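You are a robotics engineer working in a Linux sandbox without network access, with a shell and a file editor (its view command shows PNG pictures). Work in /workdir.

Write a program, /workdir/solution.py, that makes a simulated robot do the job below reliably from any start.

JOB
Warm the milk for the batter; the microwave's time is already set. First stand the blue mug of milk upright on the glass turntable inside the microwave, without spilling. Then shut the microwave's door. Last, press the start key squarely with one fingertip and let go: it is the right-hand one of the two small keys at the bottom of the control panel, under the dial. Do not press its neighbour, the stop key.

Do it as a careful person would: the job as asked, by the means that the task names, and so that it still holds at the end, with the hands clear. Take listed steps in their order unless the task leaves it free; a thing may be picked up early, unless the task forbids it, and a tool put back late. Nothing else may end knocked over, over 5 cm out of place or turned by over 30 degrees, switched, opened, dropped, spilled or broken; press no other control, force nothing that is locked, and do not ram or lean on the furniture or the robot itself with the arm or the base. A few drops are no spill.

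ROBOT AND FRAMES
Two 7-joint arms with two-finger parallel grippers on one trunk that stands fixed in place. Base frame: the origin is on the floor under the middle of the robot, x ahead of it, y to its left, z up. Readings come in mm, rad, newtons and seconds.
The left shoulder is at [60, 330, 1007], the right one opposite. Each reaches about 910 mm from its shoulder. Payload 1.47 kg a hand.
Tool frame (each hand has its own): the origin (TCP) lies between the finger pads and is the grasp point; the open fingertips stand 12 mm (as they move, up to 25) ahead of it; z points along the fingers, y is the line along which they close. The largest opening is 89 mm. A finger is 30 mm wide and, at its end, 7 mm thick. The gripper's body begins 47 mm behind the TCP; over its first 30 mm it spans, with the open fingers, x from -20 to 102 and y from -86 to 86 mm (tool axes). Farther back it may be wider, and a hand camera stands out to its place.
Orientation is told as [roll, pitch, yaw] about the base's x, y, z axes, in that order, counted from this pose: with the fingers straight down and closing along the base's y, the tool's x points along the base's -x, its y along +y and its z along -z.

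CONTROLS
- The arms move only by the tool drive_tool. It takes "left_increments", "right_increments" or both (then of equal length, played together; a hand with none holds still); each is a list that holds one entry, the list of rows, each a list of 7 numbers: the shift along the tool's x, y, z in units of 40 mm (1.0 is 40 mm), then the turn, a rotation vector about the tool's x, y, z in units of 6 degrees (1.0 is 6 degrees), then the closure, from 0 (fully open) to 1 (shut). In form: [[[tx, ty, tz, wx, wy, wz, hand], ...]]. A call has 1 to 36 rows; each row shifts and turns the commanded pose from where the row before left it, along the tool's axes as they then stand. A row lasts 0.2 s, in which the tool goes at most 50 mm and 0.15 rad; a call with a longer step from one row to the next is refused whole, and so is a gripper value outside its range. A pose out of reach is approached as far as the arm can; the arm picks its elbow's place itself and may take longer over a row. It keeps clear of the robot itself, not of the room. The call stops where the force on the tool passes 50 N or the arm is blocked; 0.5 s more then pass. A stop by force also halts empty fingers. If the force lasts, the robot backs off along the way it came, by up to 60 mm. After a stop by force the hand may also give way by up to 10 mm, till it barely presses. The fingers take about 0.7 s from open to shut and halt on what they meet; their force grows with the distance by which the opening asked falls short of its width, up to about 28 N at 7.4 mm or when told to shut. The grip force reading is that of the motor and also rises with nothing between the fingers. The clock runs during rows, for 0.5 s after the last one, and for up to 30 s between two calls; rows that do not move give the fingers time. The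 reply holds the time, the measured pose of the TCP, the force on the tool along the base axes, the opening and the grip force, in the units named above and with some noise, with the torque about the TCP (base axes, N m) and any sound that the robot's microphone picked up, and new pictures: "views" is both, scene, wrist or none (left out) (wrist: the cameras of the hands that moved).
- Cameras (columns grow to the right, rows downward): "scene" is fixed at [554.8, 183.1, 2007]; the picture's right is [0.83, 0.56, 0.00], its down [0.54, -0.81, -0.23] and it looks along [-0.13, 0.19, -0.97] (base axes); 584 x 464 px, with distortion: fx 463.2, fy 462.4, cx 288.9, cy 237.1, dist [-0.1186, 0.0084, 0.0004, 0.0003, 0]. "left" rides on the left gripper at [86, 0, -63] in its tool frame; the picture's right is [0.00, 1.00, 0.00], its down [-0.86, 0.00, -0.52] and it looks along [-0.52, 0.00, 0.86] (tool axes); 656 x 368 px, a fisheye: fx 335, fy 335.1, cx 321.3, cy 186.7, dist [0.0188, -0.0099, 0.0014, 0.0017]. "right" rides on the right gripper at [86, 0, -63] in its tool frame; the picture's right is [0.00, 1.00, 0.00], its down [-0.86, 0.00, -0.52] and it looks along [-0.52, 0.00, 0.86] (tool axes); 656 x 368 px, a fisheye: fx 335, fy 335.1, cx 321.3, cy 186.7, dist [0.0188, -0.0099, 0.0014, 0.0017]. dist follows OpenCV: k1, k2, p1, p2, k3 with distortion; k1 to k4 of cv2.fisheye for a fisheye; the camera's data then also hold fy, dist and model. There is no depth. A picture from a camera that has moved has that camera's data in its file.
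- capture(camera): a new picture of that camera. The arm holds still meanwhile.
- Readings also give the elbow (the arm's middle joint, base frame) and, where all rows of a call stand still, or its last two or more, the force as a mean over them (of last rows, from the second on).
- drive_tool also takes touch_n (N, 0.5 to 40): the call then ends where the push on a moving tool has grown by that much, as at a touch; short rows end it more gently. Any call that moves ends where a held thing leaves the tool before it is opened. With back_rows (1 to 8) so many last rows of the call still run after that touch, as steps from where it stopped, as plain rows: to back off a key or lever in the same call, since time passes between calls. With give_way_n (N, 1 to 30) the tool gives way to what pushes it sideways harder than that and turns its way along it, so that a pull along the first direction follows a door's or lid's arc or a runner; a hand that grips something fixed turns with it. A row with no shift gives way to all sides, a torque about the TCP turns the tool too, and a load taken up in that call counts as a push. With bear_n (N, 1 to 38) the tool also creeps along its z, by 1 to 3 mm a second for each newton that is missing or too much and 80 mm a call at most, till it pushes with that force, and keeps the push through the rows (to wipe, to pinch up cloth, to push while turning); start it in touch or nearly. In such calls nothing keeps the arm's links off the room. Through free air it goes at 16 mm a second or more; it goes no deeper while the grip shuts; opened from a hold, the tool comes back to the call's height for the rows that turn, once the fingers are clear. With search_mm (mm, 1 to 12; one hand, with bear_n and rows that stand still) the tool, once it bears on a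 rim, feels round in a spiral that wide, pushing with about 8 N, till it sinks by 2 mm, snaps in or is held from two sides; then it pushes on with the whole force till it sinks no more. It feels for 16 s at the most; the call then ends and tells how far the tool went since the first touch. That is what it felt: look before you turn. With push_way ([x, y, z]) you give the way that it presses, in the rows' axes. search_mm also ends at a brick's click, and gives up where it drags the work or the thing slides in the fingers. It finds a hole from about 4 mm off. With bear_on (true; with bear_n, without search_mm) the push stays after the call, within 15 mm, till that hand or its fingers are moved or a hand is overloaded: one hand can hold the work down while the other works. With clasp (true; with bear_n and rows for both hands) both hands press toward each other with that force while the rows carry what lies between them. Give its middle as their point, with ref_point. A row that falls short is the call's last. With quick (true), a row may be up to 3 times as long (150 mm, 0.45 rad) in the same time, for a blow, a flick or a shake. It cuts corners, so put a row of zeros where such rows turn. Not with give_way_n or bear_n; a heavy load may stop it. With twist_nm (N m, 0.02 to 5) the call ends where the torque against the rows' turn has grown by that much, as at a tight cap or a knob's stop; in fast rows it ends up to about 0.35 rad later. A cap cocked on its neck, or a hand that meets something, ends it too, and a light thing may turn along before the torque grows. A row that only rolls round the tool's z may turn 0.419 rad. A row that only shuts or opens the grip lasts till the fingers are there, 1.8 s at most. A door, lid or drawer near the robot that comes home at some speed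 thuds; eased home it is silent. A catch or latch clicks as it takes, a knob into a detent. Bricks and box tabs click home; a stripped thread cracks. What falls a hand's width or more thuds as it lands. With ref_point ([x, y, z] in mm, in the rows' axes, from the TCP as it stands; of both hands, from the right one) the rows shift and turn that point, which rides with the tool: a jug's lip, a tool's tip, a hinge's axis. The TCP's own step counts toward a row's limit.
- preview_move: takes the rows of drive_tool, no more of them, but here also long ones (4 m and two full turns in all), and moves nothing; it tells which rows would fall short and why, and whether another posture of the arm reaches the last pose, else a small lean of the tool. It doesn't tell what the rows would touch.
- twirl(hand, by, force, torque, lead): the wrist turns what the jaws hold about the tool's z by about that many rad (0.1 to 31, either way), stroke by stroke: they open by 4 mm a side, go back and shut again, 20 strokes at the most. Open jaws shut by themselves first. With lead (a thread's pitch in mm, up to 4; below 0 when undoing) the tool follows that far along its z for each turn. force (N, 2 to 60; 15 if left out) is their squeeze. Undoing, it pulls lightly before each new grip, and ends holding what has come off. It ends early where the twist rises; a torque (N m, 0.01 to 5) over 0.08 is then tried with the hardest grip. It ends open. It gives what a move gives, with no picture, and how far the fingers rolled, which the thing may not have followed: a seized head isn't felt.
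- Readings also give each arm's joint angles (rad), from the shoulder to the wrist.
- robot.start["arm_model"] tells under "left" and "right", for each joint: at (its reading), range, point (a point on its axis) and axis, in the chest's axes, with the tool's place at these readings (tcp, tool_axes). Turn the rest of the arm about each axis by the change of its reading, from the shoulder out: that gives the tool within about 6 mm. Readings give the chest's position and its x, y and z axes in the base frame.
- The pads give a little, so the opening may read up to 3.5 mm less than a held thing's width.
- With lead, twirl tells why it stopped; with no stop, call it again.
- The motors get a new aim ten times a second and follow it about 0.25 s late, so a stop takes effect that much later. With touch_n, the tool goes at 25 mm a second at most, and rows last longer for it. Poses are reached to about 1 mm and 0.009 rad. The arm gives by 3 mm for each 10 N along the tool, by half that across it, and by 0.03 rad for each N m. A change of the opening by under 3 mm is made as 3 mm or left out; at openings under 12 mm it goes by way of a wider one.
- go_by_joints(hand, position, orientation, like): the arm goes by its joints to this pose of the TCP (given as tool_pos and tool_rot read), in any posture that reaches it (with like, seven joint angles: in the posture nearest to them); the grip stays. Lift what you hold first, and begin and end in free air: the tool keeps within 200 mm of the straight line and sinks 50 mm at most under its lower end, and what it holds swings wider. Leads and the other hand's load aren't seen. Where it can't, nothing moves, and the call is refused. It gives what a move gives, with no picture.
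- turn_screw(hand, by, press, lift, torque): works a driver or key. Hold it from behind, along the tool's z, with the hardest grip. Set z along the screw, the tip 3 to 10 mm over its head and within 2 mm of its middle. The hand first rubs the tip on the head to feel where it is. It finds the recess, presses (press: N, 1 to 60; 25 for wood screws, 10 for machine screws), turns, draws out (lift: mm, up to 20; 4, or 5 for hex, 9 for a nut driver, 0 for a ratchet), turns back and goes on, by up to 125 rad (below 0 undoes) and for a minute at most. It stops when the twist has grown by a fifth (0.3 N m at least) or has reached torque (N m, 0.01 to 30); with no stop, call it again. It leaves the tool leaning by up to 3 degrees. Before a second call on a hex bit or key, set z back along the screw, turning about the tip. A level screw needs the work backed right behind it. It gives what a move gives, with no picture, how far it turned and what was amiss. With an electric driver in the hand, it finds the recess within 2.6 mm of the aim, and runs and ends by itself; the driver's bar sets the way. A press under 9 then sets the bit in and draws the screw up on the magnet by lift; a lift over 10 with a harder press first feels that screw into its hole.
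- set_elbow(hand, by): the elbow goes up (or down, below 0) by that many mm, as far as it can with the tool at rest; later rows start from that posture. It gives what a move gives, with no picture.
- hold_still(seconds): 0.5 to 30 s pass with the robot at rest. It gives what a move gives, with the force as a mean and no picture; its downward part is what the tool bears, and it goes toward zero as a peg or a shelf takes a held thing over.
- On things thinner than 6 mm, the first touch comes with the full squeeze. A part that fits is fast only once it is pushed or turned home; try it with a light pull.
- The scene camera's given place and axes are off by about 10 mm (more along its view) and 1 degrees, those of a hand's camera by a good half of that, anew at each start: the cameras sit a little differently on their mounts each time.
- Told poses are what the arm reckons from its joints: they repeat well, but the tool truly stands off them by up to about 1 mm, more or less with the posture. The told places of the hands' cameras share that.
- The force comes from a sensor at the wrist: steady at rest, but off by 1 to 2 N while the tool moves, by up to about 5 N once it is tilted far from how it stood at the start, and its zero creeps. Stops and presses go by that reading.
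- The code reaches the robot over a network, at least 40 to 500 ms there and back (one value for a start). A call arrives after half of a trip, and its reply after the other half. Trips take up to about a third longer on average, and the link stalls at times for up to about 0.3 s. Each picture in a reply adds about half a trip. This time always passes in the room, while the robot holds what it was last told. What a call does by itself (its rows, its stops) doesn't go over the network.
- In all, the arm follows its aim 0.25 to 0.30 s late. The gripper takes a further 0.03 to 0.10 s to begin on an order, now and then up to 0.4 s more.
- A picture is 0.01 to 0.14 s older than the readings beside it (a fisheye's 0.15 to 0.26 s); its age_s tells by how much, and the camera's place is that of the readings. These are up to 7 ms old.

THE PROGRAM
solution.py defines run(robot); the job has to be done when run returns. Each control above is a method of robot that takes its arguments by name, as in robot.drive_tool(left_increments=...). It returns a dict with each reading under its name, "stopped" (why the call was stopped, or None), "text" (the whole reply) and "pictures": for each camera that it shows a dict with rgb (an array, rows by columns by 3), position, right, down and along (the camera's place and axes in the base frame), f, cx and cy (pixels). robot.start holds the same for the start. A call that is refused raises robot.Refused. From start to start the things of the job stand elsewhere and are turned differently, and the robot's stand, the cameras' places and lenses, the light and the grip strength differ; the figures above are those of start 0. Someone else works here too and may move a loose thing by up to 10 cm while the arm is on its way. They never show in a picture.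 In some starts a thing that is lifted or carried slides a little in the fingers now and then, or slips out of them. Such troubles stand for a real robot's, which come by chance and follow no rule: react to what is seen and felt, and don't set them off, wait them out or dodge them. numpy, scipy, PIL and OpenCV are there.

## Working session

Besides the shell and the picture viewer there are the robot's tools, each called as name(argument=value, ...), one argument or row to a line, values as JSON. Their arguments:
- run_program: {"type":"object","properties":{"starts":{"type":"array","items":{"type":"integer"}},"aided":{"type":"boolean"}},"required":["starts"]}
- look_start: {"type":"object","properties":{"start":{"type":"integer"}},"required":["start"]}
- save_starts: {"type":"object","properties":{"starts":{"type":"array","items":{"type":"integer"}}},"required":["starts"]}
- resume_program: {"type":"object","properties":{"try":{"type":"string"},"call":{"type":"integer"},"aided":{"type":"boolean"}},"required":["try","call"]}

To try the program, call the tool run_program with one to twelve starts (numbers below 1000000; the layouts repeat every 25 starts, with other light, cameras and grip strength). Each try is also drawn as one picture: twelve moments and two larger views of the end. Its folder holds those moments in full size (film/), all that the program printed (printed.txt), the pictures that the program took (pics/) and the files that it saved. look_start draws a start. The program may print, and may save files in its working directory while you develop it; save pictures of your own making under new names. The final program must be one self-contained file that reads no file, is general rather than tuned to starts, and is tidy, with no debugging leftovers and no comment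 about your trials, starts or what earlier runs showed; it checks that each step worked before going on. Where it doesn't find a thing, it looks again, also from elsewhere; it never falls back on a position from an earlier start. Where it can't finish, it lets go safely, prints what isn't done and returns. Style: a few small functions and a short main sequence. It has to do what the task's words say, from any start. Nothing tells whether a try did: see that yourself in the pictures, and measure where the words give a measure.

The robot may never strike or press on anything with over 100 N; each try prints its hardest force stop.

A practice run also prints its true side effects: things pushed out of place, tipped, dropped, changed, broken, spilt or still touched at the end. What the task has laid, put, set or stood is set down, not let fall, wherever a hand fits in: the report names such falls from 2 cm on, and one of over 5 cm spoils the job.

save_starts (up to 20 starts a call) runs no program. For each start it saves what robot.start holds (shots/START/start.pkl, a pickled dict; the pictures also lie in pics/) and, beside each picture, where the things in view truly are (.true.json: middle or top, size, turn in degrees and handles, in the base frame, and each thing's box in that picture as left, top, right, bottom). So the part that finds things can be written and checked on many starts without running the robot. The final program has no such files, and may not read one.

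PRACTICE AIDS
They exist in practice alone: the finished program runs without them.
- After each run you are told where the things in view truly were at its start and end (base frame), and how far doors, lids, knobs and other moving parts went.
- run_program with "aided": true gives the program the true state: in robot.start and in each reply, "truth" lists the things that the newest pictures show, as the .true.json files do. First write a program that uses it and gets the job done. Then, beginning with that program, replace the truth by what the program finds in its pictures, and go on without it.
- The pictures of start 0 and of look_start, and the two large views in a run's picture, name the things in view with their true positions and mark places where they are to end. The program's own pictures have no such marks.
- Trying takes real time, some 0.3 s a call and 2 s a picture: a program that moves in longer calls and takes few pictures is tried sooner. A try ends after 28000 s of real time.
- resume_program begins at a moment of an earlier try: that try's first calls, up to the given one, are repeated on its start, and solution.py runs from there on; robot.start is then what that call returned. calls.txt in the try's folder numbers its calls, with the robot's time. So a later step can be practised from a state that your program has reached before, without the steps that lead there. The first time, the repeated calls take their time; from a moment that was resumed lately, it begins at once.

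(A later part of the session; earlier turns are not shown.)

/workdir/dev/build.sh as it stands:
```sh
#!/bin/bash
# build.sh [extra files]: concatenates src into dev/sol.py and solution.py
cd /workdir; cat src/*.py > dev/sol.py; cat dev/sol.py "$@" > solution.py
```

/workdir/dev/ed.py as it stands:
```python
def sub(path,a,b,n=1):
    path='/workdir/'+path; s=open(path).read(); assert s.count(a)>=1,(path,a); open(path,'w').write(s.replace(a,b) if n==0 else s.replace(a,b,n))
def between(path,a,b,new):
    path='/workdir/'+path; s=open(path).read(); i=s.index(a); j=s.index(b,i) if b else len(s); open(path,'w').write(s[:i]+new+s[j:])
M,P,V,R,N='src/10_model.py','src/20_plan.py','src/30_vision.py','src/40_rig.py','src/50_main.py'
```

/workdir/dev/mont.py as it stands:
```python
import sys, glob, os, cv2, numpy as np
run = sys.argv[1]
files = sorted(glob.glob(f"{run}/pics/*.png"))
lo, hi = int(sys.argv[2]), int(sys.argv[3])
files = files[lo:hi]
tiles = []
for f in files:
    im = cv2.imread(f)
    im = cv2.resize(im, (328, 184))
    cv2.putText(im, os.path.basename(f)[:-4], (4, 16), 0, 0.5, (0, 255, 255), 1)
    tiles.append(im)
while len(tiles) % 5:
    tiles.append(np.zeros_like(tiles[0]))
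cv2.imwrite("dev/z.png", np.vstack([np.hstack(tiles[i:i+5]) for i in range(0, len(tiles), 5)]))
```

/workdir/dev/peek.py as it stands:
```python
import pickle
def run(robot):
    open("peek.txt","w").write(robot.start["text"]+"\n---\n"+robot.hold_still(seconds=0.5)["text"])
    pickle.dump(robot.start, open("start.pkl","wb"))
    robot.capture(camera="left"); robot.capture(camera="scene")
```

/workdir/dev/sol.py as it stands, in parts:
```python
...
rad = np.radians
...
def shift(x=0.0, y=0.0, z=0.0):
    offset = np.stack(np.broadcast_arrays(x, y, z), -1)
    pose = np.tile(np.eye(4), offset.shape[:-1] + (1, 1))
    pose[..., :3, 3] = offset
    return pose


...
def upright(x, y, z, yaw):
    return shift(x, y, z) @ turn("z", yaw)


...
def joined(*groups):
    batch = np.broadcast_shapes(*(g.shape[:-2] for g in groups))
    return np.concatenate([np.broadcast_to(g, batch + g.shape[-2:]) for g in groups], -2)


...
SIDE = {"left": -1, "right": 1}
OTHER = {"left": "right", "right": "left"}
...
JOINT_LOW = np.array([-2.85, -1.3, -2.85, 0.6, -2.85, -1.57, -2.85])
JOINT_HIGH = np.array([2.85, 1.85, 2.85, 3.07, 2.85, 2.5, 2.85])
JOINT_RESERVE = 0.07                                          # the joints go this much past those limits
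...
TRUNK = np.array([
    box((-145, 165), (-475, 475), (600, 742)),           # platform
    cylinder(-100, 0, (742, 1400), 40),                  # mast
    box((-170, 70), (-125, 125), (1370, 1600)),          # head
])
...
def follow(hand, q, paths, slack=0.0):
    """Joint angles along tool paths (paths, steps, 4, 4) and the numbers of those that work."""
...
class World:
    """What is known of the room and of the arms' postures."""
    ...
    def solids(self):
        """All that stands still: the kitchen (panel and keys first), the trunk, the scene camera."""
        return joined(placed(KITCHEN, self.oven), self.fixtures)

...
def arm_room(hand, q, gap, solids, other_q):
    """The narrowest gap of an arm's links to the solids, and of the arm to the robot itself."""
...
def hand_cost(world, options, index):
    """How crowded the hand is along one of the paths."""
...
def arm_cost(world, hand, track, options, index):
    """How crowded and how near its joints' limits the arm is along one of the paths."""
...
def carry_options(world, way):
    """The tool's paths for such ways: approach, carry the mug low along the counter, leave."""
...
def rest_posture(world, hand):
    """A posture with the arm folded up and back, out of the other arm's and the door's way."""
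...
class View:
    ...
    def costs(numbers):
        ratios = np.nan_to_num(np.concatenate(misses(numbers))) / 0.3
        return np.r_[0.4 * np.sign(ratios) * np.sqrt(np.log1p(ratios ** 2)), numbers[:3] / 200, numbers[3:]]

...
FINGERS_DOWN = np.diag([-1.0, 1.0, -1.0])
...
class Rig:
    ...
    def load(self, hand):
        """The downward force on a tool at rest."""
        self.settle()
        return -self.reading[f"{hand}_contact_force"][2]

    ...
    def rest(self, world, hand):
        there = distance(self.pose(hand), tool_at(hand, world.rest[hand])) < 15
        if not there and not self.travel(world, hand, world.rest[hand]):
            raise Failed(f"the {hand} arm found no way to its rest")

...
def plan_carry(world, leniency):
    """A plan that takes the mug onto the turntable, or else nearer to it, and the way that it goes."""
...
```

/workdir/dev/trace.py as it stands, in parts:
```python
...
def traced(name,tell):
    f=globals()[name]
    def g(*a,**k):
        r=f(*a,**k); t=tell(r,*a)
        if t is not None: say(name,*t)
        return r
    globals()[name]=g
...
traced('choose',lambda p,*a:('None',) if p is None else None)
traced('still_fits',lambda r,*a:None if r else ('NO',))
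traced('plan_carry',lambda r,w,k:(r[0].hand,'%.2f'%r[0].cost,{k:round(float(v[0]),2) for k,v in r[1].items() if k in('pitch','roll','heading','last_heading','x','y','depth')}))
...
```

```bash
cd /workdir; dev/build.sh; python3 dev/mont.py runs/039_start7030 4 19; awk '{printf "%s %s %s; ", $1,$2,substr($4,1,2)}' runs/039_start7030/calls.txt | cut -c400-2300; echo; grep -h "slide_of\|carry " runs/032_start4039/trace.txt runs/032_start3014/trace.txt runs/029_start2019/trace.txt | cut -c1-110
```

```text
 76.2 go; 36 77.2 ho; 37 77.3 ca; 38 84.2 dr; 39 85.2 go; 40 87.3 dr; 41 88.9 go; 42 91.0 dr; 43 93.4 dr; 44 94.5 go; 45 97.1 dr; 46 98.2 go; 47 100.6 dr; 48 101.5 go; 49 104.1 dr; 50 105.1 go; 51 106.2 ho; 52 106.2 ca; 53 109.5 dr; 54 110.3 go; 55 112.3 dr; 56 113.2 go; 57 115.4 dr; 58 117.6 dr; 59 118.5 go; 60 119.5 ho; 61 119.6 ca; 62 124.5 dr; 63 125.6 go; 64 127.7 dr; 65 128.6 go; 66 130.6 dr; 67 131.5 go; 68 133.7 dr; 69 134.7 ho; 70 134.8 ca; 71 139.3 dr; 72 142.1 dr; 73 142.8 go; 74 145.0 dr; 75 147.4 dr; 76 148.5 go; 77 149.6 ho; 78 149.6 ca; 79 154.3 dr; 80 156.5 dr; 81 159.3 dr; 82 160.7 go; 83 163.3 dr; 84 164.3 go; 85 166.7 dr; 86 167.6 go; 87 168.7 ho; 88 168.7 ca; 89 172.5 dr; 90 174.5 dr; 91 175.4 go; 92 177.6 dr; 93 179.8 dr; 94 180.8 ho; 95 180.9 ca; 96 186.4 dr; 97 188.6 dr; 98 191.0 dr; 99 192.1 go; 100 194.7 dr; 101 197.3 dr; 102 198.2 go; 103 199.2 ho; 104 199.3 ca; 105 202.7 dr; 106 204.1 go; 107 205.9 dr; 108 206.8 go; 109 208.8 dr; 110 209.9 ho; 111 209.9 ca; 112 216.4 dr; 113 217.5 go; 114 220.1 dr; 115 222.1 dr; 116 224.1 dr; 117 225.9 go; 118 227.0 ho; 119 227.0 ca; 120 230.7 dr; 121 231.9 go; 122 233.7 dr; 123 235.6 dr; 124 237.8 dr; 125 238.6 go; 126 239.7 ho; 127 239.7 ca; 128 247.1 dr; 129 249.1 dr; 130 250.2 go; 131 251.9 dr; 132 252.9 go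; 133 254.9 dr; 134 256.0 go; 135 257.1 ho; 136 257.1 ca; 137 263.4 dr; 138 264.4 ho; 139 266.0 dr; 140 268.0 dr; 141 269.0 ho; 142 274.6 dr; 143 275.6 ho; 144 280.6 dr; 145 281.7 ho; 146 282.7 ho; 147 282.8 ca; 148 285.3 dr; 149 286.4 ho; 150 287.4 ho; 151 287.5 ca; 152 292.7 dr; 153 296.0 dr; 154 297.6 dr; 155 309.2 dr; 156 311.5 dr; 157 312.7 go; 158 314.7 dr; 159 315.9 go; 160 316.9 ho; 161 317.0 ca; 162 325.4 dr; 163 326.4 go; 164 328.9 dr; 165 331.5 dr; 166 332.6 go; 167 335.6 dr; 168 336.7 go; 169 339.6 dr; 170 342.6 dr; 171 343.7 go; 172 347.1 dr; 173 348.2 go; 174 350.4 dr; 175 353.2 dr; 176 35

25 56s plan_carry right 2.35 {'pitch': 1.23, 'roll': 3.14, 'depth': 21.95, 'heading': 0.32, 'last_heading': -2
54 130s carry True gap 77.1 load 3.6
65 152s plan_carry right 1.41 {'pitch': 0.14, 'roll': 0.0, 'depth': 30.44, 'heading': -0.14, 'last_heading': 0
81 183s slide_of 0.7 1.3 0.70
85 188s slide_of 0.5 0.8 0.68
86 194s carry True gap 77.6 load 4.1
33 64s plan_carry right 2.58 {'pitch': 1.3, 'roll': 3.14, 'depth': 21.23, 'heading': 0.25, 'last_heading': -1.
63 135s carry True gap 77.5 load 4.6
75 160s plan_carry right 1.34 {'pitch': 0.16, 'roll': 0.0, 'depth': 35.14, 'heading': 0.04, 'last_heading': 0.
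89 186s carry False gap 77.5 load -3.0
97 199s plan_carry right 1.53 {'pitch': 0.12, 'roll': 0.0, 'depth': 30.22, 'heading': 0.16, 'last_heading': -0
114 230s slide_of 0.5 2.0 0.55
118 235s slide_of 0.2 1.7 0.48
119 240s carry True gap 77.5 load 4.1
28 58s plan_carry left 1.42 {'pitch': 1.57, 'roll': 0.0, 'depth': 21.3, 'heading': 2.21, 'last_heading': -0.05
55 125s carry True gap 77.2 load 4.4
63 144s plan_carry left 1.45 {'pitch': 0.09, 'roll': 0.0, 'depth': 29.02, 'heading': 0.5, 'last_heading': 0.35
73 168s carry False gap 78.5 load -2.8
81 181s plan_carry left 1.74 {'pitch': 0.14, 'roll': 0.0, 'depth': 36.14, 'heading': 0.3, 'last_heading': 0.31
97 213s slide_of -0.5 0.4 0.60
101 218s slide_of -0.2 0.5 0.53
102 225s carry True gap 78.5 load 4.2
```

View /workdir/dev/z.png

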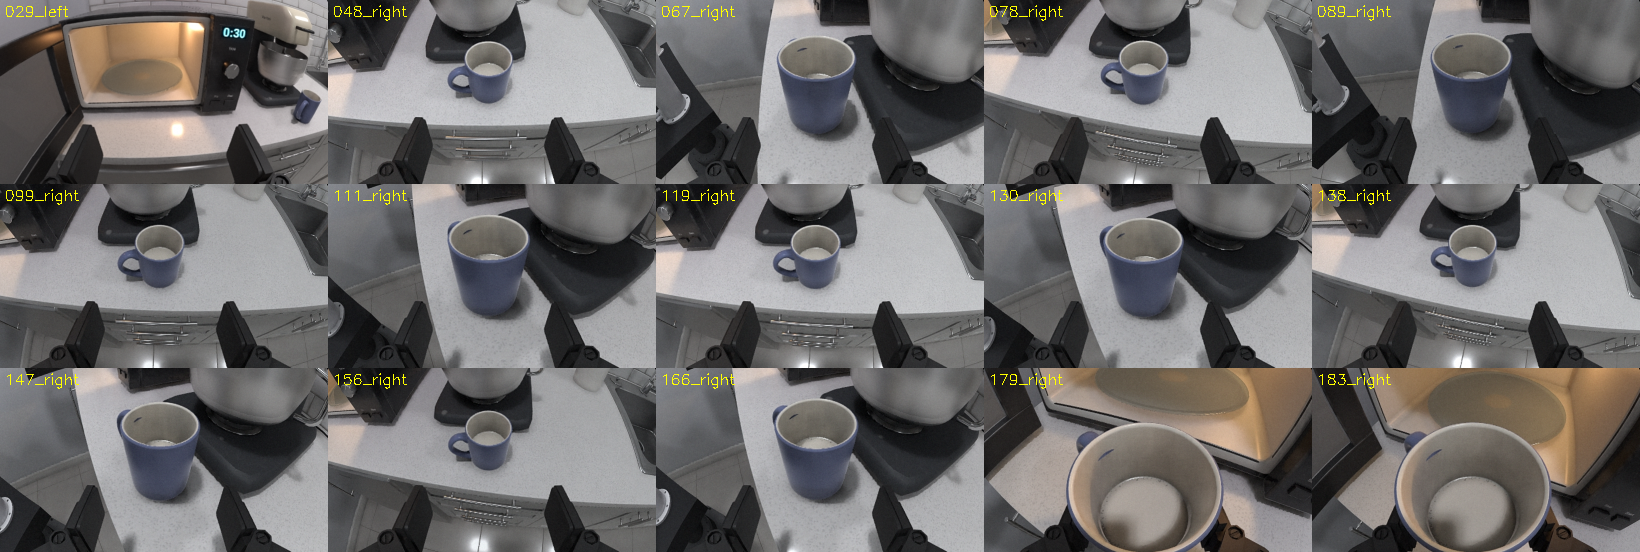

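```bash
cd /workdir/dev; cat > w6.py <<'E'
import pickle,glob,numpy as np
from sol import *
np.set_printoptions(precision=2,suppress=True,linewidth=170)
D=[];B=[]
for f in sorted(glob.glob('../runs/0[23]*/log.pkl')):
    L=pickle.load(open(f,'rb')); ref={}
    for e in L:
        R=e[3]
        if e[0]!='hold_still': continue
        for h in SIDE:
            if abs(R[h+'_finger_gap']-78)<4:
                Rm=Rotation.from_euler('xyz',R[h+'_tool_rot']).as_matrix()@FINGERS_DOWN
                F=np.array(R[h+'_contact_force'])
                if h not in ref: ref[h]=(F@Rm,F)
                else: D.append(np.linalg.norm(F@Rm-ref[h][0])); B.append(np.linalg.norm(F-ref[h][1]))
            else: ref.pop(h,None)
print(len(D),np.percentile(D,[50,90,99,100]),np.percentile(B,[50,90,99,100]))
oven=upright(818,-545,0,rad(-44))@shift(-195,195)
mug=upright(259,-761,910,rad(66))@shift(-19); print((np.linalg.inv(oven)@mug)[:3,3])
w=World(oven,rad(100),mug,{h:np.array([0,-.9,0,1.7,0,-.5,0]) for h in SIDE},{},TRUNK,[],{})
w.rest={h:rest_posture(w,h) for h in SIDE}; w.q.update(w.rest)
for k in range(6):
    w.mug=mug; w.q.update(w.rest); plan,way=plan_carry(w,k); w.q[plan.hand]=plan.start; out=[]
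    for j in range(8):
        w.mug=shift(2*np.cos(j*np.pi/4),2*np.sin(j*np.pi/4))@mug; o=carry_options(w,way)
        tr,al=follow(plan.hand,w.q[plan.hand][None],o.paths,JOINT_RESERVE)
        out.append(''.join(c for c,v in zip('jmha',(len(al),np.isfinite(o.costs[0]),np.isfinite(hand_cost(w,o,0)),len(al) and np.isfinite(arm_cost(w,plan.hand,tr[0],o,0)))) if not v))
    print(plan.hand,round(plan.cost,2),way['z'],way['heading'],out)
E
OMP_NUM_THREADS=1 python3 w6.py
```

```text
106 [0.47 0.91 1.35 7.4 ] [0.41 0.69 1.09 7.39]
[ -50.57 -756.55  910.  ]
right 3.66 [962.] [1.11] ['', '', '', '', '', '', '', '']
right 3.54 [962.] [1.09] ['', '', '', '', '', '', '', '']
right 3.61 [962.] [1.06] ['', '', '', '', '', '', '', '']
right 3.6 [962.] [1.17] ['', '', '', '', '', '', '', '']
right 3.57 [962.] [1.01] ['', '', '', '', '', '', '', '']
right 3.44 [962.] [0.96] ['', '', '', '', '', '', '', '']
```

```bash
cd /workdir/dev; python3 - <<'E'
from ed import *
sub('dev/trace.py',"traced('still_fits',lambda r,*a:None if r else ('NO',))","""def why(w,h,o,i):
    tr,al=follow(h,w.q[h][None],o.paths[[i]],JOINT_RESERVE); t2,a2=follow(h,w.q[h][None],o.paths[[i]],3)
    if not len(a2): return ('NO','lost')
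    rooms=arm_room(h,t2[0],o.gap,joined(o.movers[i],w.solids()),w.rest[OTHER[h]])
    return ('NO',len(al),'%.1f %.1f'%(o.costs[i],hand_cost(w,o,i)),np.array([r.min() for r in rooms]),100*np.minimum(t2[0]-JOINT_LOW,JOINT_HIGH-t2[0]).min(0))
traced('still_fits',lambda r,*a:None if r else why(*a))""")
E
./build.sh dev/trace.py
```

```text
(no output)
```

run_program(
  starts=[7030],
  aided=true,
)

```text
start 7030: the program ran to its end; ended at 290 s after 124 calls; force stops 0; side effects: none; picture: runs/044_start7030/film.png
truly, at the start (base frame, mm): mug middle [259.0, -761.0, 957.0], turned 66.0 degrees; microwave plate top [818.0, -545.0, 962.0], turned -134.0 degrees; microwave door middle [690.0, -127.0, 1061.0], turned to 100.0 degrees (shut 0.0, open 100.0); microwave start button middle [497.0, -595.0, 959.0], slid to -0.0 (shut 0.0, open 2.0); microwave stop button middle [527.0, -564.0, 959.0], slid to -0.0 (shut 0.0, open 2.0)
truly, at the end (base frame, mm): mug middle [797.0, -513.0, 1009.0], turned 58.0 degrees; microwave plate top [818.0, -545.0, 962.0], turned -108.0 degrees; microwave door middle [693.0, -414.0, 1061.0], turned to -0.0 degrees (shut 0.0, open 100.0); microwave start button middle [497.0, -595.0, 959.0], slid to -0.0 (shut 0.0, open 2.0); microwave stop button middle [527.0, -564.0, 959.0], slid to -0.0 (shut 0.0, open 2.0); microwave time dial middle [506.0, -573.0, 1067.0], turned to 30.0 degrees (shut 0.0, open 330.0); stand mixer beater middle [396.0, -872.0, 1036.0], turned to -0.0 degrees (shut 0.0, open 180.0); mixer bowl middle [384.0, -885.0, 1026.0], turned -134.0 degrees; microwave turntable middle [818.0, -545.0, 958.0], turned to 385.8 degrees (shut 0.0, open 90.0); stand mixer head middle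 [455.0, -928.0, 1196.0], turned to -0.0 degrees (shut 0.0, open 50.0)
truly, parts that move: microwave door turns from 0 (shut) to 100 (open) degrees: 100 at the start, -0 to 100 on the way, -0 at the end; microwave start button slides from 0 (shut) to 2 (open) mm: -0 at the start, -0 to 2 on the way, -0 at the end; microwave stop button slides from 0 (shut) to 2 (open) mm: -0 at the start, -0 to -0 on the way, -0 at the end; stand mixer head turns from 0 (shut) to 50 (open) degrees: -0 at the start, -0 to -0 on the way, -0 at the end; stand mixer beater turns from 0 (shut) to 180 (open) degrees: -0 at the start, -0 to -0 on the way, -0 at the end; microwave time dial turns from 0 (shut) to 330 (open) degrees: 30 at the start, 30 to 30 on the way, 30 at the end; top kitchen unit drawer slides from 0 (shut) to 475 (open) mm: 0 at the start, 0 to 0 on the way, 0 at the end; second kitchen unit drawer slides from 0 (shut) to 475 (open) mm: 0 at the start, 0 to 0 on the way, 0 at the end
```

```bash
cd /workdir; dev/build.sh; cut -c1-170 runs/044_start7030/trace.txt | head -50
```

```text
0 0s find_oven [ 1.7 -0.2 -0. ] door 99.5
14 30s see scene 0.87 [ 1.7 -0.1 -0. ]
21 44s see left 0.97 [ 0.8 -1.7 -0.2]
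21 44s search_mug 1.13
21 44s search_mug 0.96
21 44s guess_mug True [0.4 2.8 0.  1. ]
35 74s see right 0.99 [ 1.9 -0.4  0. ]
35 74s search_mug 1.76
35 74s inspect_mug True [-0.4  0.3  0.   2.7]
35 74s plan_carry right 3.36 {'pitch': 0.31, 'roll': 0.0, 'depth': 41.55, 'heading': 1.11, 'last_heading': 0.51, 'x': 158.97, 'y': -190.27}
47 100s see right 0.95 [ 1.9 -0.3  0.1]
47 100s aim_at_mug True [-0.4  0.6  0.   2.7]
58 125s slide_of 0.8 1.6 0.88
62 130s slide_of 0.6 1.5 0.86
63 135s carry True gap 77.5 load 4.4
65 140s set_down z 962.6
72 159s see right 0.98 [ 1.3 -1.7  0.1]
72 159s search_mug 1.07
72 159s inspect_mug True [-0.4  0.1  0.   2.6]
87 201s push_door False 45 -> 45.0
94 229s drive ['heard: click']
96 235s push_home True 5.5
99 238s push_door True 0 -> 0.0
115 266s see right 1.00 [ 1.3 -1.6  0.1]
118 273s see right 0.94 [ 1.3 -1.5  0.1]
120 281s drive ['heard: click']
124 290s display_patch 0.846
124 290s press_key True
124 290s end cpu 22
```

```bash
cd /workdir; cp dev/peek.py solution.py
```

```text
(no output)
```

resume_program(
  try="039_start7030",
  call=51,
)

```text
start 7030: the program ran to its end; ended at 107 s after 3 calls; force stops 0; side effects: none; picture: runs/045_start7030/film.png
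truly, at the start (base frame, mm): mug middle [259.0, -761.0, 957.0], turned 66.0 degrees; microwave plate top [818.0, -545.0, 962.0], turned -134.0 degrees; microwave door middle [690.0, -127.0, 1061.0], turned to 100.0 degrees (shut 0.0, open 100.0); microwave start button middle [497.0, -595.0, 959.0], slid to -0.0 (shut 0.0, open 2.0); microwave stop button middle [527.0, -564.0, 959.0], slid to -0.0 (shut 0.0, open 2.0)
truly, at the end (base frame, mm): mug middle [259.0, -761.0, 957.0], turned 66.0 degrees; microwave door middle [690.0, -127.0, 1061.0], turned to 100.0 degrees (shut 0.0, open 100.0); microwave start button middle [497.0, -595.0, 959.0], slid to -0.0 (shut 0.0, open 2.0); microwave stop button middle [527.0, -564.0, 959.0], slid to -0.0 (shut 0.0, open 2.0); mixer bowl middle [384.0, -885.0, 1026.0], turned -134.0 degrees; stand mixer beater middle [396.0, -872.0, 1036.0], turned to -0.0 degrees (shut 0.0, open 180.0); top kitchen unit drawer middle [375.0, -888.0, 788.0], slid to 0.0 (shut 0.0, open 475.0); stand mixer middle [447.0, -920.0, 1022.0], turned -134.0 degrees; stand mixer head middle [455.0, -928.0, 1196.0], turned to -0.0 degrees (shut 0.0, open 50.0); second kitchen unit drawer middle [375.0, -888.0, 642.0], slid to 0.0 (shut 0.0, open 475.0); microwave time dial middle [506.0, -573.0, 1067.0], turned to 30.0 degrees (shut 0.0, open 330.0)
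truly, parts that move: microwave door turns from 0 (shut) to 100 (open) degrees: 100 at the start, 100 to 100 on the way, 100 at the end; microwave start button slides from 0 (shut) to 2 (open) mm: -0 at the start, -0 to -0 on the way, -0 at the end; microwave stop button slides from 0 (shut) to 2 (open) mm: -0 at the start, -0 to -0 on the way, -0 at the end; stand mixer head turns from 0 (shut) to 50 (open) degrees: -0 at the start, -0 to -0 on the way, -0 at the end; stand mixer beater turns from 0 (shut) to 180 (open) degrees: -0 at the start, -0 to -0 on the way, -0 at the end; microwave time dial turns from 0 (shut) to 330 (open) degrees: 30 at the start, 30 to 30 on the way, 30 at the end; top kitchen unit drawer slides from 0 (shut) to 475 (open) mm: 0 at the start, 0 to 0 on the way, 0 at the end; second kitchen unit drawer slides from 0 (shut) to 475 (open) mm: 0 at the start, 0 to 0 on the way, 0 at the end
```

```bash
cd /workdir; dev/build.sh; grep -E "tool_|joint a" runs/045_start7030/peek.txt | head -6; for k in 067 089 111 130 147 166; do cut -c1-150 runs/039_start7030/pics/${k}_right.json; echo; done | grep .
```

```text
left_tool_pos: [55.2, 328.7, 1782.5]
left_tool_rot: [-2.983, 0.255, 0.871]
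left_joint angles: [-0.293, -0.901, 0.005, 1.702, 0.017, -0.501, -0.572]
right_tool_pos: [177.9, -832.9, 994.4]
right_tool_rot: [0.004, 1.297, -2.493]
right_joint angles: [0.932, -1.005, -2.257, 1.176, 0.41, 1.89, -1.993]
{"position": [147.9, -854.6, 1094.2], "right": [0.6022, -0.7984, 0.0003], "down": [-0.582, -0.4392, -0.6844], "along": [0.5465, 0.412, -0.7292], "f": 
{"position": [157.2, -856.7, 1093.7], "right": [0.6436, -0.7653, 0.0043], "down": [-0.5717, -0.4845, -0.6622], "along": [0.5089, 0.4237, -0.7494], "f"
{"position": [137.2, -825.3, 1091.0], "right": [0.3923, -0.9198, -0.0005], "down": [-0.6872, -0.2928, -0.6649], "along": [0.6114, 0.2612, -0.747], "f"
{"position": [129.3, -816.4, 1092.6], "right": [0.3005, -0.9538, -0.0026], "down": [-0.6974, -0.2179, -0.6828], "along": [0.6507, 0.207, -0.7307], "f"
{"position": [130.9, -817.8, 1095.2], "right": [0.3178, -0.9482, -0.0018], "down": [-0.7025, -0.2342, -0.6722], "along": [0.6369, 0.2149, -0.7404], "f
{"position": [143.4, -817.3, 1096.6], "right": [0.349, -0.9371, -0.0009], "down": [-0.7322, -0.272, -0.6245], "along": [0.585, 0.2186, -0.781], "f": 3
```

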